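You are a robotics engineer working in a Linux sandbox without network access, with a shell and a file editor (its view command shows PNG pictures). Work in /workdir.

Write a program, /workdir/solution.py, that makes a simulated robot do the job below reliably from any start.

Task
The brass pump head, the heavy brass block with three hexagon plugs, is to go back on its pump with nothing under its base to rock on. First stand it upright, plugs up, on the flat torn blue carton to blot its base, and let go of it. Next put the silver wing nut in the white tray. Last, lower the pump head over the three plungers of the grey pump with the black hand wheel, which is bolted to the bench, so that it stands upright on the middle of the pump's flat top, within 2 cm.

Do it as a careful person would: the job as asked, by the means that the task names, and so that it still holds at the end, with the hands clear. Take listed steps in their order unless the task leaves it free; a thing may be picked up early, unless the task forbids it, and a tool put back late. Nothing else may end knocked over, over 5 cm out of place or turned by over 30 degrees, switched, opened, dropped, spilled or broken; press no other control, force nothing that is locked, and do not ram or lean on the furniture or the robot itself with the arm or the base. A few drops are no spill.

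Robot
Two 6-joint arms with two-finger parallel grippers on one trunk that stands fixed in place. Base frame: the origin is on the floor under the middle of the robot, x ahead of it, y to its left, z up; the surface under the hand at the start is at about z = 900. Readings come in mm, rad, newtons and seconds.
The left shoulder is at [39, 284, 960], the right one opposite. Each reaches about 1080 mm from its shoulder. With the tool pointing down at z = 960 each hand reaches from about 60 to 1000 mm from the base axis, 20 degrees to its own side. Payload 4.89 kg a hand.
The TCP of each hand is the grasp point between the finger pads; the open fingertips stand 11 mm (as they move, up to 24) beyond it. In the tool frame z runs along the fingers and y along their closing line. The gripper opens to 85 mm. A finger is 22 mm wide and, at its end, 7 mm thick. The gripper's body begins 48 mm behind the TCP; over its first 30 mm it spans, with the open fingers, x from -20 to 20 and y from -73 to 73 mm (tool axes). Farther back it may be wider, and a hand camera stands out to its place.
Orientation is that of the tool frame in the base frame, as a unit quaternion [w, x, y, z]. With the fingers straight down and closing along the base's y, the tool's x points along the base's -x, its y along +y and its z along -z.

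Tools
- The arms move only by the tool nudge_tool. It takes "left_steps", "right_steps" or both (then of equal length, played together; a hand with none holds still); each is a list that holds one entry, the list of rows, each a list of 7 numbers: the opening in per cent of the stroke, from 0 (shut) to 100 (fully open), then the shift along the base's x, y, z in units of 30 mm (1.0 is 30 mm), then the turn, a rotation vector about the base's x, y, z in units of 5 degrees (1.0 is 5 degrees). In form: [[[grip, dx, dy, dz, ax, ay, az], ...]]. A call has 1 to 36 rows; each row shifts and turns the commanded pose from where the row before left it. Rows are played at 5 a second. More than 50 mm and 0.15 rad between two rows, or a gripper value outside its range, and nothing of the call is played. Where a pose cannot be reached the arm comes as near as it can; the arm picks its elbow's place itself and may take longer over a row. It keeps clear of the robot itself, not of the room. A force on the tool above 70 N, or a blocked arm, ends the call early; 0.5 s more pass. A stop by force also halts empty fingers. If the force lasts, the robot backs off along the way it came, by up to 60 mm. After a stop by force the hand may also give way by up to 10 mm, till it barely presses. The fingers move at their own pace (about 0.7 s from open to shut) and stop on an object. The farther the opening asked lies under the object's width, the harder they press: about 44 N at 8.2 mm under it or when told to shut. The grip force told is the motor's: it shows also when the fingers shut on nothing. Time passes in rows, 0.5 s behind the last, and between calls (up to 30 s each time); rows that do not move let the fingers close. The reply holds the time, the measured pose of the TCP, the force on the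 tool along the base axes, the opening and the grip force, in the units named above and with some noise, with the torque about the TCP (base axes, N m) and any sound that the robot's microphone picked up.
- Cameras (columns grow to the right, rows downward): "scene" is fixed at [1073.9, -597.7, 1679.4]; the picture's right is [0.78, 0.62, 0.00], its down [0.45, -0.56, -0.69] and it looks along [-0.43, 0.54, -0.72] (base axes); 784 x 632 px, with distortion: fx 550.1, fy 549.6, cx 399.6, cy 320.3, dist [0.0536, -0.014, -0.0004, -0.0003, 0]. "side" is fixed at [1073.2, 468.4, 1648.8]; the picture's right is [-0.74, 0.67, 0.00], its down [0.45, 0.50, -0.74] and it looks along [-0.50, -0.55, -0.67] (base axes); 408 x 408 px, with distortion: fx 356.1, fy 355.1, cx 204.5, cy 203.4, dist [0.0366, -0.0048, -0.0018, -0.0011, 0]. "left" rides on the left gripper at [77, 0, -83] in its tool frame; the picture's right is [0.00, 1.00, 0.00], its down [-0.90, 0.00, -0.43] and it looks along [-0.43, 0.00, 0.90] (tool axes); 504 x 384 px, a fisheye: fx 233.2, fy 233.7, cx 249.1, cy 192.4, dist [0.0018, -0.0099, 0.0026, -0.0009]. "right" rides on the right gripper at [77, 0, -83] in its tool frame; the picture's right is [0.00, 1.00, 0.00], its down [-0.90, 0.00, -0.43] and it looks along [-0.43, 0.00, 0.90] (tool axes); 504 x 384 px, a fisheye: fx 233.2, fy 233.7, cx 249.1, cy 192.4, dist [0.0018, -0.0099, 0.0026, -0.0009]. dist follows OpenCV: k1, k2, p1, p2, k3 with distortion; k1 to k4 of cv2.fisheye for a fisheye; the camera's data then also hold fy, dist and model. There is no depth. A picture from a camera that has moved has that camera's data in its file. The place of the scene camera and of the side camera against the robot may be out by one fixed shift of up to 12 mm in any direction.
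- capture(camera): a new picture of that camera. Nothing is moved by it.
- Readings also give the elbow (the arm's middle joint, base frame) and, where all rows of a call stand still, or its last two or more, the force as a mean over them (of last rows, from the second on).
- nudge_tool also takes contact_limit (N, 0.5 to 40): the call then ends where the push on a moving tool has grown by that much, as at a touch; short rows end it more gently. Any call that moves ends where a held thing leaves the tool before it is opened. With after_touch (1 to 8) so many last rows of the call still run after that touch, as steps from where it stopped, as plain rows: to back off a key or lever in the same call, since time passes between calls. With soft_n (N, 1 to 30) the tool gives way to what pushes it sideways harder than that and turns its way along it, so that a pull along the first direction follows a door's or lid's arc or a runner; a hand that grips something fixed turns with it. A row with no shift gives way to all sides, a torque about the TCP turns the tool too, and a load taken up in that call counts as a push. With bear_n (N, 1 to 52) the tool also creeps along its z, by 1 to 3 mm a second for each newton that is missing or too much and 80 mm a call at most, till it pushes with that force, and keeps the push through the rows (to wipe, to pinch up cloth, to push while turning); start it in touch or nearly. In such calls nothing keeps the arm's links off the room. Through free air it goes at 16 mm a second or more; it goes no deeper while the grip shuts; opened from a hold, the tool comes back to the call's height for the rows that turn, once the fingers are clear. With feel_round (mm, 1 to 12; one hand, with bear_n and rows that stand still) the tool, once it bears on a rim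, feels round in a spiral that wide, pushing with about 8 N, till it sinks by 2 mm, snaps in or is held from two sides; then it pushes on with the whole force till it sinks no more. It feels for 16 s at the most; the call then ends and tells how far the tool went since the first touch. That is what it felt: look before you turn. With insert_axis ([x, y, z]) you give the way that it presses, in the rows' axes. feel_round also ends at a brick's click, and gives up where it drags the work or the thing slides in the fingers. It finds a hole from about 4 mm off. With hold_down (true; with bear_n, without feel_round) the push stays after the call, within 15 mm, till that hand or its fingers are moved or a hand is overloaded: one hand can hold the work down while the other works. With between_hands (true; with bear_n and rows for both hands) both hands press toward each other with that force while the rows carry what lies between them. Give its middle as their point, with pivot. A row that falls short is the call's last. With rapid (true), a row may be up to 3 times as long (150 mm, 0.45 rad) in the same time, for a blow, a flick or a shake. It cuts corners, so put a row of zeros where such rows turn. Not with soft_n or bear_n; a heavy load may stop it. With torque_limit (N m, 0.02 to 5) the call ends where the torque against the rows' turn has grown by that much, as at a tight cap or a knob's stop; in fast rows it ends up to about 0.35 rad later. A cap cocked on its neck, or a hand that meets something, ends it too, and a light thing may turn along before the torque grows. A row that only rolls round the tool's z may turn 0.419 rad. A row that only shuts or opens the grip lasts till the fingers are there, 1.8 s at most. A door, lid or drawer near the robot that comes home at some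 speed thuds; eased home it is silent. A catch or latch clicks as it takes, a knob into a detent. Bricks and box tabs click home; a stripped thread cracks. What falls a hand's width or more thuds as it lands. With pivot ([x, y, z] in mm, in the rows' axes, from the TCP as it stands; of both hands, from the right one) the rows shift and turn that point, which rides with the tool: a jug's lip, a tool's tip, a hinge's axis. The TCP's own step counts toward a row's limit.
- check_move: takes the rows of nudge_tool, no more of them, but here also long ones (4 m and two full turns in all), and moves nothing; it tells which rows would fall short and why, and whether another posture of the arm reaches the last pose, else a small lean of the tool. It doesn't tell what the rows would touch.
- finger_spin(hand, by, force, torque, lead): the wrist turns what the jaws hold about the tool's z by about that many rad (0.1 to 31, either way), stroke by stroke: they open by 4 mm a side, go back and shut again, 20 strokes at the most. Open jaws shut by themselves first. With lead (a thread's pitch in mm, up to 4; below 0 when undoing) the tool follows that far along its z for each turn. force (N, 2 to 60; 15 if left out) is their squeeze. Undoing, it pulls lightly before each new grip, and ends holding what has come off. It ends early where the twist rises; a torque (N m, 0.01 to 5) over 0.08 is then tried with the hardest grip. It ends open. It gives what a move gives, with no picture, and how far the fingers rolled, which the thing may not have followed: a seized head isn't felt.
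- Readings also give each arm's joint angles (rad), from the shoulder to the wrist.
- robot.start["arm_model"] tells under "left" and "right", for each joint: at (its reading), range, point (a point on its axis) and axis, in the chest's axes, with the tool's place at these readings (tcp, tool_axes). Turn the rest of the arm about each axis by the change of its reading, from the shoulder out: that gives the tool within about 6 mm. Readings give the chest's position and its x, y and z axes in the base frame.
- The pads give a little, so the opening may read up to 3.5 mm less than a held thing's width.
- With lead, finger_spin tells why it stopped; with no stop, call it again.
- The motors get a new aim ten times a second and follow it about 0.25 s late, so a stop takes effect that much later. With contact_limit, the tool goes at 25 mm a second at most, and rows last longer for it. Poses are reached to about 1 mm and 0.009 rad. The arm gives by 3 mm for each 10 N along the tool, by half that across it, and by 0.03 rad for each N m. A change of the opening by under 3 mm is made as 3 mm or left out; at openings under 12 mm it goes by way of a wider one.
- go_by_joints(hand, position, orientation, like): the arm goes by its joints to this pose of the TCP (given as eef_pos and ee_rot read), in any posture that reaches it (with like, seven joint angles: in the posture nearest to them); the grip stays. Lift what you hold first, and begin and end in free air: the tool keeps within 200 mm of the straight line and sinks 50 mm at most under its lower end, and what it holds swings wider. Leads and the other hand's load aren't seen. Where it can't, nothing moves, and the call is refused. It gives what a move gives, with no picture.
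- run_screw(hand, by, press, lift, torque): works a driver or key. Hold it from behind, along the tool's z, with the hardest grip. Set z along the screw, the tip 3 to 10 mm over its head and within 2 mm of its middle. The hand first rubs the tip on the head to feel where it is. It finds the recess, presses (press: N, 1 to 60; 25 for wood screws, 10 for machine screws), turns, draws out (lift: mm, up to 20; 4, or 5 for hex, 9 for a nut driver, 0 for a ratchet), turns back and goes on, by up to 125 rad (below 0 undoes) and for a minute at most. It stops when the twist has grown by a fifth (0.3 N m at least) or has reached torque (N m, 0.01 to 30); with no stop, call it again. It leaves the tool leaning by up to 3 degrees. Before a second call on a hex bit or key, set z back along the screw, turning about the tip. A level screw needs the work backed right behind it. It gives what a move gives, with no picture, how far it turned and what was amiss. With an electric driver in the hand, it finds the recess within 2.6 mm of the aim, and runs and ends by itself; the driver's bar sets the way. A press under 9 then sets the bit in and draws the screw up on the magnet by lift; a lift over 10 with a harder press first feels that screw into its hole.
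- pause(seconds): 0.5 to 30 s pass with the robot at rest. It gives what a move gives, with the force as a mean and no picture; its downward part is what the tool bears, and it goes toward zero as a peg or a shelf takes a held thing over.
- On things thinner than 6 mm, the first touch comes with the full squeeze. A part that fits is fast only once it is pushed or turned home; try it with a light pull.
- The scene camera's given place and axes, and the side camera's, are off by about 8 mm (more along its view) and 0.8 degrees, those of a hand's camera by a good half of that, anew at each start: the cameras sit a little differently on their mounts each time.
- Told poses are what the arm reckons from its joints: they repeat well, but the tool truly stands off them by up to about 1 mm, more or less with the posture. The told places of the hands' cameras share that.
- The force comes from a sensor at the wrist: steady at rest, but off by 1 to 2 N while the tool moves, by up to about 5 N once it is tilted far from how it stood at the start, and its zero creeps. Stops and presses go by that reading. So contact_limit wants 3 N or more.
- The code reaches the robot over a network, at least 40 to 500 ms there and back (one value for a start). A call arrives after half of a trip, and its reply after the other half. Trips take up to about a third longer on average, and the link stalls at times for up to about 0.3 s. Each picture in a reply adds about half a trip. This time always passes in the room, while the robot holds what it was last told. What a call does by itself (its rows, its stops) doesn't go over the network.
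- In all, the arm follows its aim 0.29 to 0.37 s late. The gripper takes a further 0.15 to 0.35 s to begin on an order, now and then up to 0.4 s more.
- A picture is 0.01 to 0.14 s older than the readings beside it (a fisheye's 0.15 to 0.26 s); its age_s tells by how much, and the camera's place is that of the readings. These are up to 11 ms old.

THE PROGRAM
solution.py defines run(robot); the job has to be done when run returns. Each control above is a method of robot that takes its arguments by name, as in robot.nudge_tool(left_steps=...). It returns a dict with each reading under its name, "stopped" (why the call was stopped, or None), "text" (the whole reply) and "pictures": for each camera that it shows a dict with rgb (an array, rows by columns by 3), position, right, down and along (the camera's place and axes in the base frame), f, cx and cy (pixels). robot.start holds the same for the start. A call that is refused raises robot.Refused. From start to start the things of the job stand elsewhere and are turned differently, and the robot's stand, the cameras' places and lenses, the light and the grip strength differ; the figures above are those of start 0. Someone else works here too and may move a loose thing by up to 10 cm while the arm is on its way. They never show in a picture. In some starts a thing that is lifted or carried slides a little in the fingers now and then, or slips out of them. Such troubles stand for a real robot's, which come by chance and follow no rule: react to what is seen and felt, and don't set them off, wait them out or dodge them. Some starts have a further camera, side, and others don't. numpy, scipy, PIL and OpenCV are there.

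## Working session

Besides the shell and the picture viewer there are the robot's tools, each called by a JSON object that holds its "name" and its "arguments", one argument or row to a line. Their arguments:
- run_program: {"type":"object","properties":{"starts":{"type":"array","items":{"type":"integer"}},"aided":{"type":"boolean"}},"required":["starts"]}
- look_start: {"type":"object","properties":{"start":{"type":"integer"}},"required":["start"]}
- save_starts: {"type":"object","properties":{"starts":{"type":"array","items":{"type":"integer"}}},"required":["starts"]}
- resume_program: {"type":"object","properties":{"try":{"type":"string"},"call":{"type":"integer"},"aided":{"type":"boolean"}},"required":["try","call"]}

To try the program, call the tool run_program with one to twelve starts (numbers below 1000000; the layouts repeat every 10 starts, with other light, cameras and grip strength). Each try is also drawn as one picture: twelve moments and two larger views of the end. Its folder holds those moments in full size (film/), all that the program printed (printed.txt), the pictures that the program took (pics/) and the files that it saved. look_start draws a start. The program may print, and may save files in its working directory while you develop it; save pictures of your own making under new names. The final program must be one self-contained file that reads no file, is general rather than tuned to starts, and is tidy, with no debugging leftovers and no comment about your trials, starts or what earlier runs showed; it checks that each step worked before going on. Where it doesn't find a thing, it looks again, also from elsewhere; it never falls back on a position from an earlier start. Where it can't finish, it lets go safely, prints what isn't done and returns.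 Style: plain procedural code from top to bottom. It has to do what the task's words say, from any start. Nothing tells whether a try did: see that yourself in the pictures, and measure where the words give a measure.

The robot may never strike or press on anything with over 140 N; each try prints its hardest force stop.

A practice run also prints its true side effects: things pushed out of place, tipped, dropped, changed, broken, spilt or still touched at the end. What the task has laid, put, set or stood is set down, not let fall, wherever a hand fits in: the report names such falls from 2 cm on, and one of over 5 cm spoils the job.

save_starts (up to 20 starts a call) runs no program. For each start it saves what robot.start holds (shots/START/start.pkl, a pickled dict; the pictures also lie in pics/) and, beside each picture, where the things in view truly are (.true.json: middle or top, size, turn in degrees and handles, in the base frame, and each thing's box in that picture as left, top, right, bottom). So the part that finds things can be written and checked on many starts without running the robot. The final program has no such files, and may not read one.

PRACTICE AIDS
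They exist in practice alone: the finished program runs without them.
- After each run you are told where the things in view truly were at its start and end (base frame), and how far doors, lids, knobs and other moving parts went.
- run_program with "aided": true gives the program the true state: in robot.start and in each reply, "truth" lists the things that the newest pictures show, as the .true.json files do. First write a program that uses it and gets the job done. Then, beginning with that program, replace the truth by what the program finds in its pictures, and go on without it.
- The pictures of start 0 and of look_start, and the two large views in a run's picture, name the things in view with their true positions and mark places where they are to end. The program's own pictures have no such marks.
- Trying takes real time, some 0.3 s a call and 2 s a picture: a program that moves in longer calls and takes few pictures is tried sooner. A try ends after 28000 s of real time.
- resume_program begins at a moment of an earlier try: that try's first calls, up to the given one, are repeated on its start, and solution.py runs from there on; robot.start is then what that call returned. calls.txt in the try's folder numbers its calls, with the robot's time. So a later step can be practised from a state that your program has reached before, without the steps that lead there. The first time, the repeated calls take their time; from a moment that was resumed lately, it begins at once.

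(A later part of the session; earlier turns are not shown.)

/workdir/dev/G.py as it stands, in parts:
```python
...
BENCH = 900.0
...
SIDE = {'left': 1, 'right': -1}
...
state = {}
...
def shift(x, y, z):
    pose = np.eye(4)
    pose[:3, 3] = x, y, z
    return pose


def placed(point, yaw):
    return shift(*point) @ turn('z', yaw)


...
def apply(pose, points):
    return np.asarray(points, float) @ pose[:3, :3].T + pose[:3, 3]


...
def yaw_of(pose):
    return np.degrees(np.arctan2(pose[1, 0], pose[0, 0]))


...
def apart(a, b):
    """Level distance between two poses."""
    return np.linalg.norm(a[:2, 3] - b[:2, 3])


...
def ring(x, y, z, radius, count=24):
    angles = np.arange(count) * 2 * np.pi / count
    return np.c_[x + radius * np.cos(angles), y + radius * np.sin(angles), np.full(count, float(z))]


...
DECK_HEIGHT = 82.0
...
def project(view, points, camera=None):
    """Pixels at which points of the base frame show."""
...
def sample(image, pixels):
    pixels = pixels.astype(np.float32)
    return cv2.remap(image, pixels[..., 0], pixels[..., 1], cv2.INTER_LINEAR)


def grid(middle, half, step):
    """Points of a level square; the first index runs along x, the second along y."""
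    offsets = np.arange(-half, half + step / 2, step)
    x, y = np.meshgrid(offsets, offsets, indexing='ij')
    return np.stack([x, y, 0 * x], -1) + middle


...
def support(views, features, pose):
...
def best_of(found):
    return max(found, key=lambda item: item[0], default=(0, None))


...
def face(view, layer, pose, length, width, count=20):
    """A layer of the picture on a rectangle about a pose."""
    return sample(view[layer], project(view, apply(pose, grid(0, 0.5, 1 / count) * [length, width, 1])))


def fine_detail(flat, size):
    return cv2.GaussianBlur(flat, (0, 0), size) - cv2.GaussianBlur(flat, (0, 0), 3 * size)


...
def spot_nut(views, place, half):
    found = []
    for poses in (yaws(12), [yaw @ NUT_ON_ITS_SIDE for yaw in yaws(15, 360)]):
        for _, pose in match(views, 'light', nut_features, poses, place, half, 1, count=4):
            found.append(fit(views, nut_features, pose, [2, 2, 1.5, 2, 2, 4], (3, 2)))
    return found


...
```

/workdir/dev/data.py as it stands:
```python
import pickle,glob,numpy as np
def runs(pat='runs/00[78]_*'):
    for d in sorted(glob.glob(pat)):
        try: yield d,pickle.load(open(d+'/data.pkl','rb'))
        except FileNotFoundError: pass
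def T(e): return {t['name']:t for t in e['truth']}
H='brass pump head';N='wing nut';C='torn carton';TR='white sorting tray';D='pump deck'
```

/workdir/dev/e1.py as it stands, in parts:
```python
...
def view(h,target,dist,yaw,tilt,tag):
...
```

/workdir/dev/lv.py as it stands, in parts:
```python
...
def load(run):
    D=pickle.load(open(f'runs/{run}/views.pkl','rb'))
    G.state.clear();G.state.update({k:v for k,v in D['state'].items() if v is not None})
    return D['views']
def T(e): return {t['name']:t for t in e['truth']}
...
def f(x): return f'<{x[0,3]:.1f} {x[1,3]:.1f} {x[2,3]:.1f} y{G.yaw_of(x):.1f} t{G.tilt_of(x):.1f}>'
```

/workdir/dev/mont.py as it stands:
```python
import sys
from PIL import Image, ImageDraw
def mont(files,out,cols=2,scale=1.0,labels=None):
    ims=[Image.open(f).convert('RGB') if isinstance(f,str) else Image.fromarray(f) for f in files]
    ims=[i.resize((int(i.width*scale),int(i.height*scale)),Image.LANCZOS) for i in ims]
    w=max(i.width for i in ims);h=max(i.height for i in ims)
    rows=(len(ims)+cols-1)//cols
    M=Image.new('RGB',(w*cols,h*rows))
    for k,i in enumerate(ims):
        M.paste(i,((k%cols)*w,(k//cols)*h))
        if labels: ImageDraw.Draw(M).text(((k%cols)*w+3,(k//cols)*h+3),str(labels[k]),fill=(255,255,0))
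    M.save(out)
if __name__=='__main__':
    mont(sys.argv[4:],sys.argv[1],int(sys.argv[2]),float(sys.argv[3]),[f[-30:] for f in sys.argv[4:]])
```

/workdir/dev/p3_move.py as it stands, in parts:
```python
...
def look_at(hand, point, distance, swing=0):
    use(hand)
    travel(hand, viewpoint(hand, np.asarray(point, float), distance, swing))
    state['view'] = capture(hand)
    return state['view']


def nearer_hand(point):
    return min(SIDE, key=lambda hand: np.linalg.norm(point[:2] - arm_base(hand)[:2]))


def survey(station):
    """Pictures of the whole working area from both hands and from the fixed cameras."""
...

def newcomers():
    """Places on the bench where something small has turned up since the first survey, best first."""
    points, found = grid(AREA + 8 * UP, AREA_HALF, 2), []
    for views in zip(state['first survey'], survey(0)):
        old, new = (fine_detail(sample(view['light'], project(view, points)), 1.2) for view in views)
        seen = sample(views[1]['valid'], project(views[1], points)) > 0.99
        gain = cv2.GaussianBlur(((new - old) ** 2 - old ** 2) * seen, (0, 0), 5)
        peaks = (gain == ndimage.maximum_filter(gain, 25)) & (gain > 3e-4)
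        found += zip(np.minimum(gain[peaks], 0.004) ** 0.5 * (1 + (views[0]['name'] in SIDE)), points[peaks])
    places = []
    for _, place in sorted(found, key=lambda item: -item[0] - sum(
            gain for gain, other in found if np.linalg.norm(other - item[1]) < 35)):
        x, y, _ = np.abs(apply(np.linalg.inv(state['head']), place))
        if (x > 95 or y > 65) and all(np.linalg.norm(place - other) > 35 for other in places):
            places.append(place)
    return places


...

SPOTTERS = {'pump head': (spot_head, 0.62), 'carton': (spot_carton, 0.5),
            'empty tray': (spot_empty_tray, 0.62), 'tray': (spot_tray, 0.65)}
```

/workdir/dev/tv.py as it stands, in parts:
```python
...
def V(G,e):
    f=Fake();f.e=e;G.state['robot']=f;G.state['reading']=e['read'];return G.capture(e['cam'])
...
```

```bash
cd /workdir && cat dev/p4_job.py
```

```text
# ---------------------------------------------------------------- handling the head
# state['head'] is its pose while it stands; state['held'] is its pose in the tool's axes while it is held.

def strain(hand, grip, head):
    """How awkward it is to take or leave the head at a pose with a grip (the tool in the head's axes)."""
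    pose = head @ grip
    if reachable(hand, pose) and reachable(hand, raised(pose, 55)) and not touches(apply(pose, hand_points(62)), 6):
        return abs(twist(hand, pose)) / 10
    return np.inf


def plan_head(head, targets):
    """The easiest (cost, hand, grip, target) for moving the head to one of the (cost, pose) targets."""
    plans = [(np.inf, None, None, None)]
    for hand, heading, lean in itertools.product(SIDE, (0, 180), range(0, 50, 5)):
        grip = tool([0, 0, 53], heading, lean)
        taking = strain(hand, grip, head) + abs(lean - 10)
        if taking < np.inf:
            plans += [(taking + cost + strain(hand, grip, target), hand, grip, target) for cost, target in targets]
    return min(plans, key=lambda plan: plan[0])


def deck_targets():
    return [(0, state['pump']), (60, state['pump'] @ turn('z', 180))]


def carton_targets():
    """Ways to stand the head along the carton, each with the cost of taking it on to the pump."""
    targets = [(askew, state['carton'] @ turn('z', askew + end)) for askew in (0, -15, 15) for end in (0, 180)]
    return [(abs(askew) + min(plan_head(pose, deck_targets())[0], 200), pose) for askew, pose in targets]


def held_head(hand):
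    return where(hand) @ state['held']


def steer_head(hand, poses, step, **limits):
    """Take the held head through poses and measure how it lies in the fingers; true if it is still held."""
    follow(hand, [pose @ np.linalg.inv(state['held']) for pose in poses], step, **limits)
    stopped, head = state['reading']['stopped'], held_head(hand)
    if stopped and not limits and 'left the tool' not in stopped:
        raise RuntimeError('the pump head met something on its way')
    if settled_opening(hand) < 12:
        print('The pump head slipped out of the fingers.')
        over_pump = touches(apply(raised(head, -head[2, 3]), HEAD_BASE), 40)
        state['head'] = placed([*head[:2, 3], BENCH + over_pump * (DECK_HEIGHT + 25)], yaw_of(head))
        del state['held']
        return False
    state['view'] = capture(hand)
    score, head = track_head(state['view'], head)
    if score > 0.55:
        state['held'] = np.linalg.inv(where(hand)) @ head
    return True


def hangs_loosely(hand):
    """Whether the head has slid so far that the fingers have little more than its plug."""
    return opening(hand) < 22 or apply(np.linalg.inv(state['held']), [0, 0, 24])[2] > 42


def room_below(head):
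    """Whether the head is over the place that it was taken from, or over bare bench."""
    under = apply(head, grid(0, 0.5, 0.04).reshape(-1, 3) * [140, 66, 0])
    return apart(head, state['taken from']) < 20 or state['clutter'][cells_of(under)].max() == 0


def hover_over_head(hand, grip):
    """Look at the standing head from just above the grip; true if it is there."""
    score, head = track_head(capture(hand), state['head'])
    if score > 0.62:
        state['head'] = head
    return score > 0.62


def pick_head(hand, grip):
    """Take the head by its middle tower and lift it; true if it is held."""
    use(hand)
    travel(hand, raised(state['head'] @ grip, 55), 62)
    if not hover_over_head(hand, grip):
        return False
    grasp = state['head'] @ grip
    if follow(hand, [raised(grasp, 50)]) and follow(hand, [grasp], 5, contact_limit=12):
        set_fingers(hand, 0)
        score, head = track_head(capture(hand), state['head'])
        if score > 0.55 and 20 < opening(hand) < 30:
            state['held'] = np.linalg.inv(where(hand)) @ head
            state['taken from'] = state.pop('head')
            return steer_head(hand, [head @ shift(0, 0, 32)], 8)
        set_fingers(hand, 62)
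    follow(hand, [raised(grasp, 55)], 12)
    return False


def carry_head(hand, target):
    """Carry the head to just above a target in short legs; false if it has to be taken anew."""
    for _ in range(20):
        head, held = held_head(hand), state['held']
        if hangs_loosely(hand) and room_below(head):
            print('The pump head has slid in the fingers and is set down for a new grip.')
            if lower_head(hand, placed([*head[:2, 3], BENCH], yaw_of(head))):
                release_head(hand)
            return False
        path = route(hand, target @ np.linalg.inv(held), apply(held, HEAD_BASE), 42, 20)
        last = len(path) < 12
        if not steer_head(hand, [pose @ held for pose in (path if last else path[:8])], 25):
            return False
        if last and np.linalg.norm(where(hand)[:3, 3] - path[-1][:3, 3]) < 15:
            return True
    raise RuntimeError('the pump head could not be brought to its place')


def lower_head(hand, target):
    """Line the head up over the target and lower it till it bears; true if it is still held."""
    follow(hand, [raised(target, held_head(hand)[2, 3] - target[2, 3]) @ np.linalg.inv(state['held'])], 8)
    return steer_head(hand, [raised(target, -16)], 2, contact_limit=10)


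def release_head(hand):
    """Open, rise, and look; true if the head stands where it was left."""
    state['head'] = held_head(hand)
    del state['held']
    set_fingers(hand, 62)
    follow(hand, [raised(where(hand), 55)], 12)
    state['view'] = capture(hand)
    score, head = track_head(state['view'], state['head'])
    if score > 0.6:
        state['head'] = head
    return score > 0.6


def put_head(hand, target):
    return carry_head(hand, target) and lower_head(hand, target) and release_head(hand)


def take_head(targets):
    """Find the head and plan its move: (hand, grip, target)."""
    last = state.get('head')
    state['head'] = find('pump head', last)
    if last is None:
        state['head'] = by_fifth_hole([state['view']], state['head'], HEAD_HOLES[4])
    elif abs(wrapped(yaw_of(state['head']) - yaw_of(last))) > 90:
        state['head'] = state['head'] @ turn('z', 180)
    cost, *plan = plan_head(state['head'], targets)
    if cost == np.inf:
        raise RuntimeError('no grip on the pump head is in reach of both places')
    return plan


# ---------------------------------------------------------------- the three steps

def glimpse_carton(hand, target):
    """Hold the head beside the carton to see where that lies now; true if it was seen."""
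    sides = [target @ shift(0, side, 0) for side in (-85, 85)]
    for stop in sorted(sides, key=lambda pose: apart(pose, held_head(hand)) + pose[0, 3]):
        if not carry_head(hand, stop):
            return False
        score, carton = best_of(spot_carton(state['view'], target[:3, 3], 130))
        if score > 0.5:
            state['carton'] = carton
            return True
    return False


def stands_on_carton():
    """Whether the head is upright at the carton's height, with the blue hidden under it."""
    head = state['head']
    showing = np.mean(face(state['view'], 'blue', head, 182, 108) > 0.3) * 182 * 108
    return 7 < head[2, 3] - BENCH < 24 and tilt_of(head) < 10 and showing < 1500


def blot_head():
    state['carton'] = find('carton')
    for _ in range(8):
        hand, grip, target = take_head(carton_targets())
        if not pick_head(hand, grip):
            continue
        seen = glimpse_carton(hand, target)
        if 'held' not in state:
            continue
        grip = np.linalg.inv(state['held'])
        cost, target = min(((cost + strain(hand, grip, pose) + abs(wrapped(yaw_of(pose) - yaw_of(target))), pose)
                            for cost, pose in carton_targets()), key=lambda item: item[0])
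        if not seen or cost == np.inf:
            put_head(hand, state['taken from'])
            state['carton'] = find('carton', state['carton'])
        elif put_head(hand, target) and stands_on_carton():
            return
    raise RuntimeError('the pump head would not stay on the carton')


def plan_nut(nut):
    """The easiest grasp of the nut, across its hub or over its wing tips: (hand, grasp, width, lean)."""
    floor = max(level_at(nut[:3, 3]), apply(nut, np.concatenate(NUT))[:, 2].min() - 2)
    plans = []
    for hand, heading, lean in itertools.product(SIDE, range(0, 360, 45), range(0, 45, 10)):
        cost, width, middle = {0: (0, 30, 8), 90: (20, 50, 14)}.get(heading % 180, (45, 44, 10))
        tips = [*apply(nut, [0, 0, middle])[:2], floor + 2.5 + 11 * np.sin(np.radians(lean))]
        grasp = tool(tips, yaw_of(nut) + heading, lean) @ shift(0, 0, -23.5)
        points = apply(grasp, np.r_[hand_points(width), hand_points(width - 16)])
        if reachable(hand, grasp) and reachable(hand, raised(grasp, 50)) and not touches(points, 3, state['head']):
            over_tray = tray_pose(hand, lean)
            cost += 2 * lean + abs(twist(hand, grasp)) / 10 + 100 * (not reachable(hand, over_tray))
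            plans.append((-cost - abs(180 - tilt_of(over_tray) - lean), (hand, grasp, width, lean)))
    if not plans:
        raise RuntimeError('the wing nut lies where the fingers cannot take it')
    return best_of(plans)[1]


def tray_pose(hand, lean, beyond=0):
    """The tool with its fingertips 40 mm over the tray, leaning no more than it has to."""
    heading = azimuth(hand, state['tray'][:3, 3])
    tips = apply(placed([*state['tray'][:2, 3], BENCH + 40], heading), [beyond, 0, 0])
    poses = [tool(tips, heading, angle) @ shift(0, 0, -23.5) for angle in range(lean, 55, 5)]
    return next((pose for pose in poses if reachable(hand, raised(pose, 15))), poses[-1])


def holds_nut(hand):
    return settled_opening(hand) > 1.5


def pick_nut(hand, grasp, width):
    """Take the nut and lift it; true if it is held."""
    use(hand)
    travel(hand, raised(grasp, 45), width)
    follow(hand, [raised(grasp, 32)], 15)
    follow(hand, [grasp], 3, contact_limit=5)
    if where(hand)[2, 3] < grasp[2, 3] + 4:
        set_fingers(hand, 0)
    if opening(hand) > width - 6:
        set_fingers(hand, width)
    follow(hand, [raised(grasp, 30)], 8)
    return state['grip'][hand] == 0 and holds_nut(hand)


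def carry_nut(hand, lean, load):
    """Bring the held nut over the tray, looking where that lies now; true if it got there."""
    def bring(goal, height):
        follow(hand, route(hand, goal, load, height, 10), 25)
        return holds_nut(hand)

    for height, beyond in ((34, 55), (34, 55), (90, 30), (34, 55), (150, 0), (34, 55)):
        aimed = state['tray']
        if not bring(tray_pose(hand, lean, beyond), height):
            return False
        score, tray = best_of(spot_tray(capture(hand), aimed[:3, 3], 130))
        if score > 0.55:
            state['tray'] = tray
            if apart(tray, aimed) < 25:
                return bring(tray_pose(hand, lean), 34)
    return False


def lay_nut(hand):
    """Lower the nut till it touches, open a little and rise."""
    tips = apply(where(hand), [0, 0, 23.5])
    follow(hand, [raised(where(hand), level_at(tips) - 8 - tips[2])], 2, contact_limit=5)
    set_fingers(hand, opening(hand) + 9)
    follow(hand, [raised(where(hand), 45)], 12)


def nut_in_tray():
    state['tray'] = find('tray', state['tray'])
    middle = state['tray'][:3, 3]
    return contents(state['view'], state['tray'], 0.8) > 0.08 or any(
        contents(look_at(nearer_hand(middle), middle, 190, swing), state['tray'], 0.8) > 0.055 for swing in (-55, 55))


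def put_nut_away():
    state['tray'] = find('empty tray')
    last = state['pump']
    for _ in range(8):
        nut = find_nut(last)
        hand, grasp, width, lean = plan_nut(nut)
        held, last = np.linalg.inv(grasp) @ nut, nut
        if not pick_nut(hand, grasp, width):
            print('The wing nut is not in the fingers.')
            continue
        carry_nut(hand, lean, apply(held, np.concatenate(NUT)))
        last = where(hand) @ held
        if holds_nut(hand):
            lay_nut(hand)
        else:
            print('The wing nut slipped out of the fingers.')
        if nut_in_tray():
            return
    raise RuntimeError('the wing nut would not stay in the fingers')


def sight_deck(hand, grip, target):
    """The target as this hand sees it in the posture in which it will bring the head."""
    use(hand)
    travel(hand, raised(target @ grip, 55))
    score, deck = fit([capture(hand)], pump_features, target, [3, 3, 2, 0.1, 0.1, 1], (5, 3, 2))
    return placed(deck[:3, 3], yaw_of(deck)) if score > 0.45 and apart(deck, target) < 5 else target


def seated(head, deck, lean):
    return apart(head, deck) < 4.5 and head[2, 3] - deck[2, 3] < 3 and tilt_of(head) < lean


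def lower_onto_plungers(hand, deck):
    """Lower the head till it sits flat on the deck, trying again a little aside if it catches."""
    for x, y in ((0, 0), (0, 0), (2, 0), (-2, 0), (0, 2), (0, -2)):
        if not lower_head(hand, deck @ shift(x, y, 0)):
            return False
        head = held_head(hand)
        if seated(head, deck, 3):
            return True
        print(f'The pump head caught {head[2, 3] - deck[2, 3]:.0f} mm above the deck.')
        if not steer_head(hand, [raised(head, 10)], 5):
            return False
    return False


def seat_head():
    for _ in range(8):
        hand, grip, target = take_head(deck_targets())
        off_pump = apart(state['head'], target) > 110
        deck = sight_deck(hand, grip, target) if off_pump else target
        if pick_head(hand, grip) and carry_head(hand, deck) and lower_onto_plungers(hand, deck):
            if release_head(hand) and seated(state['head'], deck, 2.5):
                return
        elif 'held' in state and steer_head(hand, [raised(held_head(hand), 30)], 8):
            put_head(hand, state['taken from' if off_pump else 'carton'])
    raise RuntimeError('the pump head would not seat on the pump')


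def let_go():
    """Set down whatever a hand still holds, open it and rise."""
    for hand in SIDE:
        if state['grip'][hand] == 0 and opening(hand) > 2:
            follow(hand, [raised(where(hand), -160)], 5, contact_limit=8)
            set_fingers(hand, opening(hand) + 25)
            follow(hand, [raised(where(hand), 60)], 12)


def run(robot):
    state.clear()
    state.update({'robot': robot, 'reading': robot.start, 'mount': {}, 'bench colour': {},
                  'grip': dict.fromkeys(SIDE, 100)})
    steps = [('blotting the pump head on the carton', blot_head),
             ('putting the wing nut in the tray', put_nut_away),
             ('seating the pump head on the pump', seat_head)]
    try:
        state['first survey'] = survey(0)
        state['pump'] = find_pump()
        state['clutter'] = clutter_map(state['first survey'][:2])
        while steps:
            steps[0][1]()
            print('Done:', steps.pop(0)[0])
    except (RuntimeError, robot.Refused) as trouble:
        print(f'Stopped, as {trouble}. Not done:', '; '.join(name for name, _ in steps))
        let_go()
    for hand in SIDE:
        park(hand)
```

```bash
cd /workdir && cat dev/mk.sh dev/tail.py dev/inj.py dev/inj.txt dev/lv.py dev/vw.py; ls dev runs | head -120
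```

```text
cd /workdir; cat dev/p[1-9]_*.py > dev/G.py
case "$1" in dev) cat dev/G.py dev/tail.py $2 > solution.py;; final) cp dev/G.py solution.py;; esac


# ================= development log (not part of the final program) =================
import time as _time, pickle as _pickle, traceback as _tb
_LOG=[];_VIEWS=[]
np.set_printoptions(precision=1,suppress=True,linewidth=200)
def _fmt(x):
    if isinstance(x,np.ndarray) and x.shape==(4,4): return f'<{x[0,3]:.1f} {x[1,3]:.1f} {x[2,3]:.1f} y{yaw_of(x):.1f} t{tilt_of(x):.1f}>'
    if isinstance(x,np.ndarray): return str(x) if x.size<8 else f'arr{x.shape}'
    if isinstance(x,dict): return 'view#%s'%x.get('n')
    if isinstance(x,(list,tuple)): return '('+', '.join(_fmt(y) for y in x[:5])+')'
    if isinstance(x,(float,np.floating)): return f'{x:.2f}'
    return str(x)
def _log(s): _LOG.append(f"{state['reading']['time']:6.1f} {s}")
def _wrap(name,args=True):
    f=globals()[name]
    def g(*a,**k):
        t=_time.process_time();r=f(*a,**k)
        q=sorted(r,key=lambda i:-i[0])[:3] if name.startswith('spot_') else r
        _log(f"{name}{_fmt(a) if args else ''} -> {_fmt(q)} [{_time.process_time()-t:.1f}]");return r
    globals()[name]=g
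for _n in 'spot_pump spot_carton spot_tray spot_head spot_nut track_head sight_pump find pick_head carry_head lower_head release_head take_head plan_nut pick_nut carry_nut nut_in_tray spot_empty_tray sight_deck seated stands_on_carton detour look_for_nut'.split(): _wrap(_n)
for _n in 'calibrate newcomers'.split(): _wrap(_n,False)
_con=contents
def contents(v,t,s):
    r=_con(v,t,s)
    if s<1: _log(f'contents {r:.3f}')
    return r
SPOTTERS={k:(globals()[f.__name__],s) for k,(f,s) in SPOTTERS.items()}
_cap=capture;_call=call;_follow=follow;_LAST={}
def capture(name):
    v=_cap(name);v['n']=len(_VIEWS);r=state['robot'].last
    _VIEWS.append(dict(cam=name,tag='',pic=r['pictures'][name],truth=r.get('truth',[]),read={k:x for k,x in state['reading'].items() if k not in('pictures','truth','text','arm_model')},mount=dict(state['mount'])))
    for t in r.get('truth',[]):
        if t['name'] in('brass pump head','wing nut','torn carton','white sorting tray') and _LAST.get(t['name'])!=t:
            _LAST[t['name']]=t;_log(f"   TRUE {t['name']} {t['centre']} y{t['yaw']} t{t['tilt']}")
    return v
def follow(hand,poses,*a,**k):
    r=_follow(hand,poses,*a,**k);e=np.linalg.norm(where(hand)[:3,3]-poses[-1][:3,3]);R=state['reading']
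    if not r or e>2.5: _log(f"   follow {hand} {_fmt(where(hand))} off {e:.1f} w {opening(hand)} F {R[hand+'_contact_force']} {R['stopped']}")
    return r
class _Proxy:
    def __init__(s,r): s.r=r
    def __getattr__(s,k): return getattr(s.r,k)
    def capture(s,**k): s.last=s.r.capture(**k);return s.last
_run=run
def run(robot):
    try: _run(_Proxy(robot))
    except Exception: print(_tb.format_exc())
    finally:
        _log('mount '+str(state['mount'])+' cpu %.0f'%_time.process_time())
        open('log.txt','w').write('\n'.join(_LOG)+'\n')
        _pickle.dump(dict(views=_VIEWS,state={k:state.get(k) for k in('pump','tray','carton','clutter','mount','bench colour')}),open('views.pkl','wb'))

# ---- development only: let things drop on purpose, to practise the recovery
import os as _os
_PLAN=eval(open('/workdir/dev/inj.txt').read())
def _key():
    r=state['robot'].start
    t={x['name']:x for x in r['truth']}
    import re;m=re.search(r'start(\d+)',_os.getcwd())
    if m: return int(m[1])
    n=int(open('/workdir/dev/inj.n').read());open('/workdir/dev/inj.n','w').write(str(n+1));return n
_TODO=None
def call(control,**a):
    global _TODO
    if _TODO is None:
        k=_key();_TODO=list(_PLAN[k%len(_PLAN)]);_log(f'INJECT plan {k} {_TODO} {_os.getcwd()}')
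    if control=='nudge_tool' and _TODO and 'contact_limit' not in a:
        hand='left' if 'left_steps' in a else 'right';rows=a[hand+'_steps'][0];what,d=_TODO[0]
        head='held' in state;nut=not head and state['grip'][hand]==0 and opening(hand)>2 and 'tray' in state
        at=where(hand)[:3,3]+np.cumsum(np.array(rows)[:,1:4]*30,0);hit=np.zeros(len(rows),bool)
        if what=='deck' and head and 'tray' in state: hit=np.linalg.norm(at[:,:2]-state['pump'][:2,3],axis=1)<d
        if what=='carton' and head and 'tray' not in state: hit=np.linalg.norm(at[:,:2]-state['carton'][:2,3],axis=1)<d
        if what=='nut' and nut: hit=(np.linalg.norm(at[:,:2]-state['pump'][:2,3],axis=1)>d)&(np.abs(np.array(rows)[:,1:4]).sum(1)>0.1)
        if what=='tray' and nut: hit=np.linalg.norm(at[:,:2]-state['tray'][:2,3],axis=1)<d
        if hit.any():
            k=int(hit.argmax());rows=[list(r) for r in rows]+[[0]*7 for _ in range(6)];rows=rows[:min(k+4,36)]
            for r in rows[max(k-1,0):]: r[0]=min(100,(opening(hand)+22)/.85)
            _call(control,**{hand+'_steps':[rows]});r=_call(control,**{hand+'_steps':[[[0]*7]*4]})
            r['stopped']='the held thing left the tool';_log(f'INJECT {_TODO.pop(0)} at {at[k]}');return r
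    return _call(control,**a)
[[('nut',60),('deck',15)],[('nut',85),('deck',40)],[('nut',120),('deck',65)],[('nut',200),('deck',90)],[('tray',70),('deck',120)],[('carton',60),('nut',280)]]
"""load views of live runs"""
import sys,pickle,glob,time; sys.path.insert(0,'dev')
import numpy as np,cv2
import G
from tv import V,draw,joined
from mont import mont
np.set_printoptions(precision=2, suppress=True, linewidth=200)
def load(run):
    D=pickle.load(open(f'runs/{run}/views.pkl','rb'))
    G.state.clear();G.state.update({k:v for k,v in D['state'].items() if v is not None})
    return D['views']
def T(e): return {t['name']:t for t in e['truth']}
H='brass pump head';N='wing nut';C='torn carton';TR='white sorting tray'
def f(x): return f'<{x[0,3]:.1f} {x[1,3]:.1f} {x[2,3]:.1f} y{G.yaw_of(x):.1f} t{G.tilt_of(x):.1f}>'
import sys,pickle; sys.path.insert(0,'dev')
import numpy as np,cv2
from mont import mont
def load(run): return pickle.load(open(f'runs/{run}/views.pkl','rb'))
if __name__=='__main__':
    ims=[]
    for a in sys.argv[1:]:
        run,ns=a.split(':');D=load(run)['views']
        for n in ns.split(','):
            im=cv2.resize(D[int(n)]['pic']['rgb'],(504,384)).copy();cv2.putText(im,f'{run[-8:]}#{n}',(5,15),0,.5,(255,255,0),1);ims.append(im)
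    while len(ims)%3: ims.append(ims[0]*0)
    out=np.vstack([np.hstack(ims[i:i+3]) for i in range(0,len(ims),3)])
    cv2.imwrite('/tmp/v.png',out[...,::-1])
dev:
G.py
cal0_left.npy
cam.py
data.py
e1.py
inj.n
inj.py
inj.txt
kin.py
lib.py
lmount.pkl
lv.py
m1.py
m2.py
mk.sh
mont.py
p1_geo.py
p2_find.py
p3_move.py
p4_job.py
rmount.pkl
show.py
t1.py
t10.py
t11.py
t12.py
t2.py
t3.py
t4.py
t5.py
t6.py
t7.py
t8.py
t9.py
tail.py
trouble.py
tv.py
u1.py
u2.py
u3.py
u4.py
u5.py
u6.py
v1.py
v1_final.py
vw.py

runs:
002_start0
003_start0
004_start0
005_start0
006_start0
007_start21
007_start26
008_start22
008_start23
008_start24
008_start25
008_start27
008_start28
008_start29
008_start30
008_start31
008_start32
009_start0
010_start0
011_start0
012_start1
012_start2
012_start3
012_start6
012_start7
013_start22
013_start27
013_start28
013_start29
014_start100
014_start101
014_start102
014_start103
014_start104
014_start105
014_start106
014_start107
014_start108
014_start109
015_start120
015_start121
015_start122
015_start123
015_start124
015_start125
```

```bash
cd /workdir && cat dev/u6.py; cat dev/u5.py | head -60; grep -n "nut" runs/015_start125/log.txt | head -40
```

```text
from lv import *
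import data
def meas(v,p):
    l,s=(G.face(v,k,G.raised(p,7),84,54,80) for k in('light','valid'));s=G.ndimage.minimum_filter(s,9)>.99
    r=[]
    for sz in (1.5,2.5):
        d=G.fine_detail(l,sz);r.append(np.sqrt(cv2.GaussianBlur(d**2*s,(0,0),5).max()))
    l=G.face(v,'light',G.raised(p,7),88,58,44)
    bh=cv2.morphologyEx(cv2.GaussianBlur(l,(0,0),.8),cv2.MORPH_BLACKHAT,np.ones((9,13),np.uint8));r.append(bh.max())
    return r
A=[];B=[]
def one(v,c):
    for s,p in G.spot_tray(v,G.AREA,G.AREA_HALF):
        if s>.6:
            (A if np.linalg.norm(p[:2,3]-c[:2])<50 else B).append([s,*meas(v,p),p[0,3]])
for d in sorted(glob.glob('runs/01[12]_*')):
    L=load(d[5:]);tr=None
    for e in L[:4]: tr=T(e).get(TR,tr)
    for e in L[:4]: one(V(G,e),np.array(tr['centre']))
A=np.array(A);B=np.array(B)
np.set_printoptions(precision=3)
print(len(A),len(B))
for q in (0,10,25,50,75,90,100): print(q,np.percentile(A,q,axis=0),np.percentile(B,q,axis=0))
from lv import *
ims=[]
for d in sorted(glob.glob('runs/01[12]_*')):
    L=load(d[5:]);t=T(L[0]);deck=np.array(t['pump deck'].get('top',t['pump deck'].get('centre')));tr=None
    for e in L[:4]: tr=T(e).get(TR,tr)
    row=[]
    for c,ns in (((deck[0]+190,deck[1]+30),(0,1,2,3,4,5)),(tr['centre'][:2],(0,1,2,3))):
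      for n in ns:
        v=V(G,L[n]);row.append(G.sample(v['rgb'],G.project(v,G.grid([*c,910],75,1))))
    ims.append(np.hstack(row))
cv2.imwrite('/tmp/v.png',np.vstack(ims)[...,::-1])
1:   0.0 INJECT plan 125 [('carton', 60), ('nut', 280)] /workdir/runs/015_start125
4:   5.6    TRUE wing nut [699.0, 57.0, 992.0] y-90.0 t0
96: 193.7 spot_nut((view#30, view#31, view#32), [689.7 110.1 982. ], 66) -> ((0.71, <698.4 57.5 981.1 y93.9 t4.3>), (0.52, <694.6 61.4 990.7 y-135.9 t110.2>), (0.48, <716.8 109.4 989.4 y-89.4 t109.4>)) [2.5]
97: 193.7 look_for_nut([689.7 110.1 982. ], 66) -> <698.4 57.5 981.1 y93.9 t4.3> [2.6]
98: 193.7 plan_nut(<698.4 57.5 981.1 y93.9 t4.3>) -> (left, <697.8 57.3 1008.0 y93.9 t180.0>, 30, 0) [0.1]
99: 210.0 pick_nut(left, <697.8 57.3 1008.0 y93.9 t180.0>, 30) -> True [0.0]
101: 216.6 INJECT ('nut', 280) at [ 687.2 -180.7  961.4]
103: 217.9 carry_nut(left, 0, arr(240, 3)) -> False [0.2]
104: 231.3    TRUE wing nut [704.0, -144.0, 907.0] y-61.0 t90
110: 239.3 nut_in_tray() -> False [0.7]
112: 263.2 spot_nut((view#40, view#41, view#42), [ 684. -128.  900.], 28) -> ((0.62, <696.7 -147.5 912.9 y116.1 t116.8>), (0.52, <689.2 -129.8 914.0 y-17.5 t119.9>), (0.52, <697.7 -147.0 899.2 y87.6 t5.7>)) [2.0]
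113: 263.2 look_for_nut([ 684. -128.  908.], 28) -> <696.7 -147.5 912.9 y116.1 t116.8> [2.1]
114: 263.2 plan_nut(<696.7 -147.5 912.9 y116.1 t116.8>) -> (left, <703.0 -144.2 926.0 y116.1 t180.0>, 30, 0) [0.1]
116: 288.0 pick_nut(left, <703.0 -144.2 926.0 y116.1 t180.0>, 30) -> False [0.1]
118: 313.4 spot_nut((view#47, view#48, view#49), [ 686. -126.  900.], 28) -> ((0.63, <696.7 -147.4 911.5 y115.4 t116.1>), (0.54, <671.1 -147.8 910.5 y-18.2 t110.9>), (0.53, <657.7 -139.1 900.1 y145.4 t1.6>)) [2.1]
119: 313.4 look_for_nut([ 686. -126.  908.], 28) -> <696.7 -147.4 911.5 y115.4 t116.1> [2.2]
120: 313.4 plan_nut(<696.7 -147.4 911.5 y115.4 t116.1>) -> (left, <703.1 -144.2 926.0 y115.4 t180.0>, 30, 0) [0.1]
122: 338.4 pick_nut(left, <703.1 -144.2 926.0 y115.4 t180.0>, 30) -> False [0.1]
124: 363.6 spot_nut((view#54, view#55, view#56), [ 686. -128.  900.], 28) -> ((0.64, <696.7 -147.5 911.8 y116.0 t116.4>), (0.53, <660.8 -143.1 911.3 y167.8 t112.4>), (0.51, <669.7 -151.9 900.9 y154.4 t1.1>)) [2.0]
125: 363.6 look_for_nut([ 686. -128.  908.], 28) -> <696.7 -147.5 911.8 y116.0 t116.4> [2.1]
126: 363.6 plan_nut(<696.7 -147.5 911.8 y116.0 t116.4>) -> (left, <703.0 -144.2 926.0 y116.0 t180.0>, 30, 0) [0.1]
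128: 388.3 pick_nut(left, <703.0 -144.2 926.0 y116.0 t180.0>, 30) -> False [0.1]
130: 413.7 spot_nut((view#61, view#62, view#63), [ 684. -128.  900.], 28) -> ((0.64, <696.6 -147.4 911.8 y115.5 t115.7>), (0.56, <664.7 -144.9 910.5 y-12.8 t111.4>), (0.55, <673.7 -153.2 899.1 y143.5 t3.5>)) [1.5]
131: 413.7 look_for_nut([ 684. -128.  908.], 28) -> <696.6 -147.4 911.8 y115.5 t115.7> [1.7]
132: 413.7 plan_nut(<696.6 -147.4 911.8 y115.5 t115.7>) -> (left, <703.0 -144.2 926.0 y115.5 t180.0>, 30, 0) [0.1]
134: 438.1 pick_nut(left, <703.0 -144.2 926.0 y115.5 t180.0>, 30) -> False [0.1]
136: 463.5 spot_nut((view#68, view#69, view#70), [ 686. -128.  900.], 28) -> ((0.66, <697.1 -147.4 911.7 y116.0 t117.2>), (0.52, <693.7 -149.6 910.8 y-62.4 t107.7>), (0.52, <657.8 -139.8 898.4 y144.8 t2.5>)) [1.9]
137: 463.5 look_for_nut([ 686. -128.  908.], 28) -> <697.1 -147.4 911.7 y116.0 t117.2> [2.1]
138: 463.5 plan_nut(<697.1 -147.4 911.7 y116.0 t117.2>) -> (left, <703.3 -144.0 926.0 y116.0 t180.0>, 30, 0) [0.1]
140: 488.4 pick_nut(left, <703.3 -144.0 926.0 y116.0 t180.0>, 30) -> False [0.1]
142: 513.7 spot_nut((view#75, view#76, view#77), [ 686. -128.  900.], 28) -> ((0.63, <696.8 -147.6 910.6 y115.7 t114.8>), (0.54, <675.0 -150.1 908.9 y-16.9 t111.6>), (0.49, <657.7 -139.2 900.3 y145.9 t1.8>)) [2.1]
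143: 513.7 look_for_nut([ 686. -128.  908.], 28) -> <696.8 -147.6 910.6 y115.7 t114.8> [2.3]
144: 513.7 plan_nut(<696.8 -147.6 910.6 y115.7 t114.8>) -> (left, <703.2 -144.2 926.0 y115.7 t180.0>, 30, 0) [0.1]
146: 538.5 pick_nut(left, <703.2 -144.2 926.0 y115.7 t180.0>, 30) -> False [0.1]
148: 563.7 spot_nut((view#82, view#83, view#84), [ 684. -126.  900.], 28) -> ((0.59, <697.1 -147.3 910.9 y115.5 t115.9>), (0.56, <664.8 -144.5 910.0 y-12.4 t112.0>), (0.53, <674.0 -149.0 911.1 y-19.0 t113.3>)) [2.2]
149: 563.7 look_for_nut([ 684. -126.  908.], 28) -> <697.1 -147.3 910.9 y115.5 t115.9> [2.3]
150: 563.7 plan_nut(<697.1 -147.3 910.9 y115.5 t115.9>) -> (left, <703.5 -144.1 926.0 y115.5 t180.0>, 30, 0) [0.1]
152: 588.7 pick_nut(left, <703.5 -144.1 926.0 y115.5 t180.0>, 30) -> False [0.1]
```

```bash
cd /workdir && cat dev/tv.py; grep -h "TRUE wing nut" runs/01[3-5]*/log.txt | awk '{print $(NF-2),$NF}' | sort | uniq -c | sort -rn | head -50; python dev/vw.py 015_start125:40,41,42
```

```text
"""test helpers: build views from the recorded data"""
import sys,time; sys.path.insert(0,'dev')
from data import *
from mont import mont
np.set_printoptions(precision=2, suppress=True, linewidth=200)
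def reset(G,L):
    G.state.clear();G.state.update({'mount':{n:np.zeros(6) for n in('left','right','scene','side')},'bench colour':{}})
    for e in L[1:3]: V(G,e)
class Fake:
    def capture(s,camera): return dict(s.e['read'],pictures={camera:s.e['pic']})
def V(G,e):
    f=Fake();f.e=e;G.state['robot']=f;G.state['reading']=e['read'];return G.capture(e['cam'])
def joined(f): return lambda v,p:np.concatenate([r for r,_ in f(v,p)])
def draw(G,view,rim,pose,size=200,zoom=3,marks=None):
    import cv2
    im=cv2.resize(view['rgb'],None,fx=zoom,fy=zoom,interpolation=cv2.INTER_CUBIC)
    px,n=G.edge_pixels(view,rim,pose)
    for a in px: cv2.circle(im,tuple(np.int32((a+.5)*zoom)),1,(0,80,255),-1)
    if marks is not None:
        for a in marks[:,3:5]: cv2.circle(im,tuple(np.int32((a+.5)*zoom)),1,(255,0,0),-1)
    im=np.pad(im,((size,size),(size,size),(0,0)))
    c=np.int32(((px.min(0)+px.max(0))/2*zoom).clip(0,np.array(view['rgb'].shape[1::-1])*zoom))+size
    return im[c[1]-size:c[1]+size,c[0]-size:c[0]+size]
     21 992.0] t0
     16 914.0] t0
      5 910.0] t0
      2 948.0] t0
      2 946.0] t25
      2 946.0] t0
      2 945.0] t1
      2 944.0] t0
      2 905.0] t114
      1 952.0] t5
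      1 947.0] t1
      1 946.0] t1
      1 944.0] t100
      1 944.0] t10
      1 943.0] t1
      1 943.0] t0
      1 937.0] t96
      1 910.0] t90
      1 909.0] t114
      1 907.0] t90
```

View /tmp/v.png

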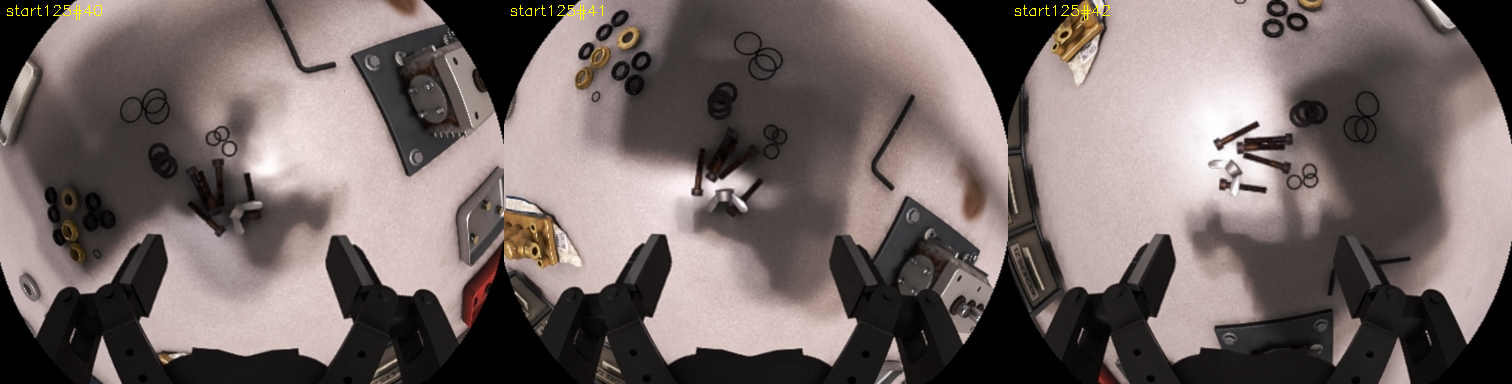

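```bash
cd /workdir && sh dev/mk.sh x; cat > dev/u7.py <<'EOF'
from lv import *
import re
for d in sorted(glob.glob('runs/01[45]_*')):
    lines=[l for l in open(d+'/log.txt') if 'spot_nut((' in l]
    L=load(d[5:]);done=set()
    for l in lines:
        ns=[int(x) for x in re.findall(r'view#(\d+)',l)]
        m=re.search(r'\[\s*([-\d.]+)\s+([-\d.]+)\s+([-\d.]+)\s*\], (\d+)\)',l);place=np.array([float(x) for x in m.groups()[:3]]);half=int(m[4])
        key=tuple(np.round(place/20))
        if key in done: continue
        done.add(key)
        vs=[V(G,L[n]) for n in ns]
        s,p=G.best_of(G.spot_nut(vs,place,half))
        tr=[T(L[n]).get(N) for n in ns];tr=[t for t in tr if t]
        dist=np.linalg.norm(G.apply(p,[0,0,10])[:2]-tr[0]['centre'][:2]) if tr else 999
        base=[G.support(vs,G.nut_features,G.shift(x,y,0)@p) for x,y,_ in G.ring(0,0,0,14,8)]
        print(d[5:],ns[0],f(p),f'score {s:.2f} base {np.median(base):.2f} {np.mean(base):.2f} dist {dist:.0f}',flush=True)
EOF
python dev/u7.py
```

```text
014_start100 23 <797.3 107.6 981.5 y94.4 t1.7> score 0.75 base 0.28 0.30 dist 2
014_start101 22 <698.4 106.6 980.1 y90.9 t2.0> score 0.81 base 0.27 0.28 dist 1
014_start102 22 <749.4 158.3 981.0 y91.0 t2.8> score 0.78 base 0.28 0.28 dist 1
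014_start103 23 <749.0 156.2 979.9 y90.4 t1.7> score 0.79 base 0.32 0.31 dist 1
014_start104 23 <748.2 57.6 980.9 y94.9 t3.9> score 0.67 base 0.24 0.25 dist 2
014_start105 23 <699.2 57.0 980.3 y90.8 t1.6> score 0.82 base 0.28 0.27 dist 0
014_start106 22 <749.0 156.6 980.8 y91.5 t1.4> score 0.75 base 0.32 0.30 dist 1
014_start107 22 <684.6 162.8 982.9 y-3.5 t3.9> score 0.79 base 0.31 0.31 dist 1
014_start108 22 <748.6 107.9 978.9 y91.2 t4.2> score 0.85 base 0.31 0.30 dist 0
014_start109 22 <798.3 56.5 981.0 y91.4 t1.7> score 0.76 base 0.21 0.22 dist 1
015_start120 23 <798.2 107.9 982.4 y94.9 t3.2> score 0.73 base 0.27 0.28 dist 2
015_start120 33 <930.9 374.6 899.9 y96.5 t2.5> score 0.64 base 0.53 0.46 dist 299
015_start120 40 <955.4 409.3 909.2 y-41.4 t114.6> score 0.61 base 0.45 0.46 dist 333
015_start120 47 <941.3 344.5 907.4 y-115.4 t110.4> score 0.69 base 0.46 0.45 dist 277
015_start120 54 <910.7 286.9 900.1 y96.8 t5.2> score 0.59 base 0.51 0.50 dist 213
015_start120 61 <878.6 250.9 900.9 y156.5 t2.2> score 0.64 base 0.46 0.42 dist 165
015_start120 68 <794.8 329.5 899.6 y72.3 t2.7> score 0.64 base 0.47 0.40 dist 223
015_start120 75 <891.4 278.4 909.9 y-92.3 t112.1> score 0.62 base 0.50 0.49 dist 192
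015_start121 22 <697.8 107.0 981.2 y95.2 t2.6> score 0.65 base 0.23 0.25 dist 2
015_start121 32 <649.1 23.9 906.4 y179.2 t109.8> score 0.72 base 0.25 0.24 dist 0
015_start122 23 <748.8 158.1 982.0 y94.8 t3.2> score 0.72 base 0.24 0.25 dist 1
015_start122 33 <739.8 92.0 900.2 y94.1 t3.2> score 0.76 base 0.26 0.26 dist 2
015_start122 40 <711.6 33.3 899.9 y93.4 t1.4> score 0.77 base 0.20 0.22 dist 1
015_start123 23 <748.2 156.9 982.3 y93.6 t1.6> score 0.70 base 0.31 0.29 dist 1
015_start123 33 <734.0 36.7 899.6 y10.6 t0.9> score 0.82 base 0.28 0.28 dist 0
015_start123 43 <657.4 13.8 898.6 y13.5 t0.8> score 0.79 base 0.27 0.28 dist 0
015_start123 53 <573.0 -122.6 897.8 y20.4 t2.2> score 0.70 base 0.28 0.27 dist 2
015_start124 23 <749.7 57.8 981.1 y94.5 t5.4> score 0.73 base 0.25 0.25 dist 1
015_start124 33 <601.8 -300.8 905.4 y115.7 t112.4> score 0.59 base 0.35 0.34 dist 1
015_start125 30 <698.4 57.5 981.0 y93.9 t4.0> score 0.70 base 0.23 0.26 dist 1
015_start125 40 <696.7 -147.5 912.9 y116.1 t116.8> score 0.62 base 0.33 0.34 dist 1
```

```bash
cd /workdir && python - <<'EOF'
import re
p='dev/p3_move.py';s=open(p).read()
a=s.index('def newcomers():');b=s.index("SPOTTERS = {")
s=s[:a]+'''def newcomers(near):
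    """Places on the bench near a pose where something small has turned up since the first survey, best first."""
    points, found = grid([*near[:2, 3], BENCH + 8], 220, 2), []
    for views in zip(state['first survey'], survey(0)):
        old, new = (fine_detail(sample(view['light'], project(view, points)), 1.2) for view in views)
        seen = ndimage.minimum_filter(sample(views[1]['valid'], project(views[1], points)), 7) > 0.99
        gain = cv2.GaussianBlur(((new - old) ** 2 - old ** 2) * seen, (0, 0), 5)
        peaks = (gain == ndimage.maximum_filter(gain, 25)) & (gain > 3e-4)
        found += zip(np.minimum(gain[peaks], 0.004) ** 0.5 * (1 + (views[0]['name'] in SIDE)), points[peaks])
    places = []
    for _, place in sorted(found, key=lambda item: -item[0] - sum(
            gain for gain, other in found if np.linalg.norm(other - item[1]) < 35)):
        x, y, _ = np.abs(apply(np.linalg.inv(state['head']), place))
        close = np.linalg.norm(place[:2] - near[:2, 3]) < 200
        if close and (x > 95 or y > 65) and all(np.linalg.norm(place - other) > 35 for other in places):
            places.append(place)
    return places


def level_at(place):
    """The height of what a small thing would lie on at a place."""
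    tops = [('pump', 70, 34, DECK_HEIGHT), ('pump', 95, 65, 8), ('tray', 52, 37, 4), ('carton', 62, 38, 12)]
    for name, length, width, height in tops:
        if name in state and np.all(np.abs(apply(np.linalg.inv(state[name]), place)[:2]) < [length, width]):
            return BENCH + height
    return BENCH


def look_for_nut(place, half):
    """The nut's pose, or None, from three close looks; a spot where its shape fits anywhere is not it."""
    place = np.array([*place[:2], level_at(place)])
    state['nut views'] = views = [look_at(nearer_hand(place), place, 170, swing) for swing in (-55, 0, 55)]
    score, pose = best_of(spot_nut(views, place, half))
    chance = np.mean([support(views, nut_features, shift(*aside) @ pose) for aside in ring(0, 0, 0, 14, 8)])
    return pose if score > max(0.56, 1.65 * chance) else None


def find_nut(last):
    """The nut's pose: on the pump, else where the bench has changed, else around its last place."""
    def places():
        if apart(last, state['pump']) < 170:
            yield state['pump'][:3, 3], 66
        for place in newcomers(last)[:4]:
            yield place, 28
        for x, y in itertools.product((0, -110, 110), repeat=2):
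            yield last[:3, 3] + [x, y, 0], 65

    for place, half in places():
        nut = look_for_nut(place, half)
        if nut is not None:
            return nut
    raise RuntimeError('the wing nut was not found')


'''+s[b:]
open(p,'w').write(s)
EOF
sh dev/mk.sh x; cat > dev/u8.py <<'EOF'
from lv import *
import re
def crowd(vs,pose,width):
    r=[]
    for side in (-1,1):
        pad=pose@G.shift(0,side*(width/2+3),0)
        r.append([np.mean(np.abs(G.fine_detail(G.face(v,'light',pad,44,24,40),1.5))[8:-8,8:-8]) for v in vs])
    return np.array(r)
for run,n in (('015_start125',40),('015_start124',33),('015_start121',32),('015_start123',33),('015_start123',43),('014_start101',22),('014_start107',22)):
    L=load(run);vs=[V(G,L[k]) for k in (n,n+1,n+2)]
    t=[T(L[k]).get(N) for k in (n,n+1,n+2) if N in T(L[k])][0]
    place=np.array([*t['centre'][:2],G.level_at(np.array(t['centre']))])
    s,p=G.best_of(G.spot_nut(vs,place,20));print(run,f(p))
    for heading in range(0,180,45):
        cost, width, middle = {0: (0, 30, 8), 90: (20, 50, 14)}.get(heading % 180, (45, 44, 10))
        pose=G.placed([*G.apply(p,[0,0,middle])[:2],place[2]+5],G.yaw_of(p)+heading)
        c=crowd(vs,pose,width);print('   ',heading,(c*100).ravel(),c.min(1).max()*100)
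EOF
python dev/u8.py
```

```text
015_start125 <696.7 -147.5 912.9 y116.1 t116.8>
    0 [ 3.42  4.6   5.14  9.26 18.4  15.99] 9.2552395
    45 [ 2.33  3.11  1.71 14.15 22.9  22.75] 14.145345
    90 [6.49 9.68 7.12 6.69 9.08 5.81] 6.4940677
    135 [17.76 24.28 22.94  2.31  5.48  0.63] 17.763725
015_start124 <601.8 -300.8 905.4 y115.7 t112.4>
    0 [2.97 1.71 3.41 1.25 4.07 2.23] 1.7087083
    45 [3.89 1.28 2.21 1.52 4.55 3.35] 1.5213395
    90 [ 1.99  1.59  2.58  9.66 10.17 14.66] 9.656446
    135 [1.71 2.37 1.43 5.98 6.12 9.64] 5.9761806
015_start121 <649.1 23.9 906.4 y179.2 t109.8>
    0 [2.19 1.32 2.62 1.7  2.23 3.78] 1.6967263
    45 [6.86 5.03 7.57 1.35 1.84 5.01] 5.0308685
    90 [10.33 11.75 13.35  2.43  1.06  1.11] 10.326343
    135 [3.88 3.29 4.85 3.55 3.97 2.15] 3.2888808
015_start123 <734.0 36.7 899.6 y10.6 t0.9>
    0 [2.35 1.3  2.66 2.25 1.66 1.54] 1.5402114
    45 [1.66 1.93 3.96 1.47 1.93 1.47] 1.6633872
    90 [1.99 1.44 1.18 1.86 3.4  0.99] 1.1834667
    135 [1.01 2.95 1.39 2.12 3.48 0.47] 1.005278
015_start123 <657.4 13.8 898.6 y13.5 t0.8>
    0 [1.73 1.28 4.   1.48 1.14 1.7 ] 1.2767583
    45 [2.61 1.69 3.08 1.17 0.89 2.68] 1.6943427
    90 [2.14 1.57 1.05 1.78 0.67 1.76] 1.0456699
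    135 [1.46 1.53 0.86 2.13 1.6  1.57] 1.5675018
014_start101 <698.6 106.7 980.2 y90.9 t2.4>
    0 [12.32 15.25 18.62  3.18  4.38  9.11] 12.320579
    45 [11.84  9.05  7.52  1.63  3.26 13.3 ] 7.5154877
    90 [17.81 17.39 15.47  1.77 17.74  1.62] 15.471293
    135 [12.33 20.53 17.69  1.29 12.3  11.96] 12.333901
014_start107 <684.7 162.8 982.7 y-3.5 t3.4>
    0 [ 1.7   2.35 12.73 20.2  33.97 21.76] 20.200094
    45 [ 3.37  6.36 17.94  7.32 11.01  9.53] 7.319812
    90 [10.28 14.95 14.46 14.8  14.98 15.15] 14.801719
    135 [ 9.07 10.38  6.72  4.55 10.03 18.3 ] 6.722053
```

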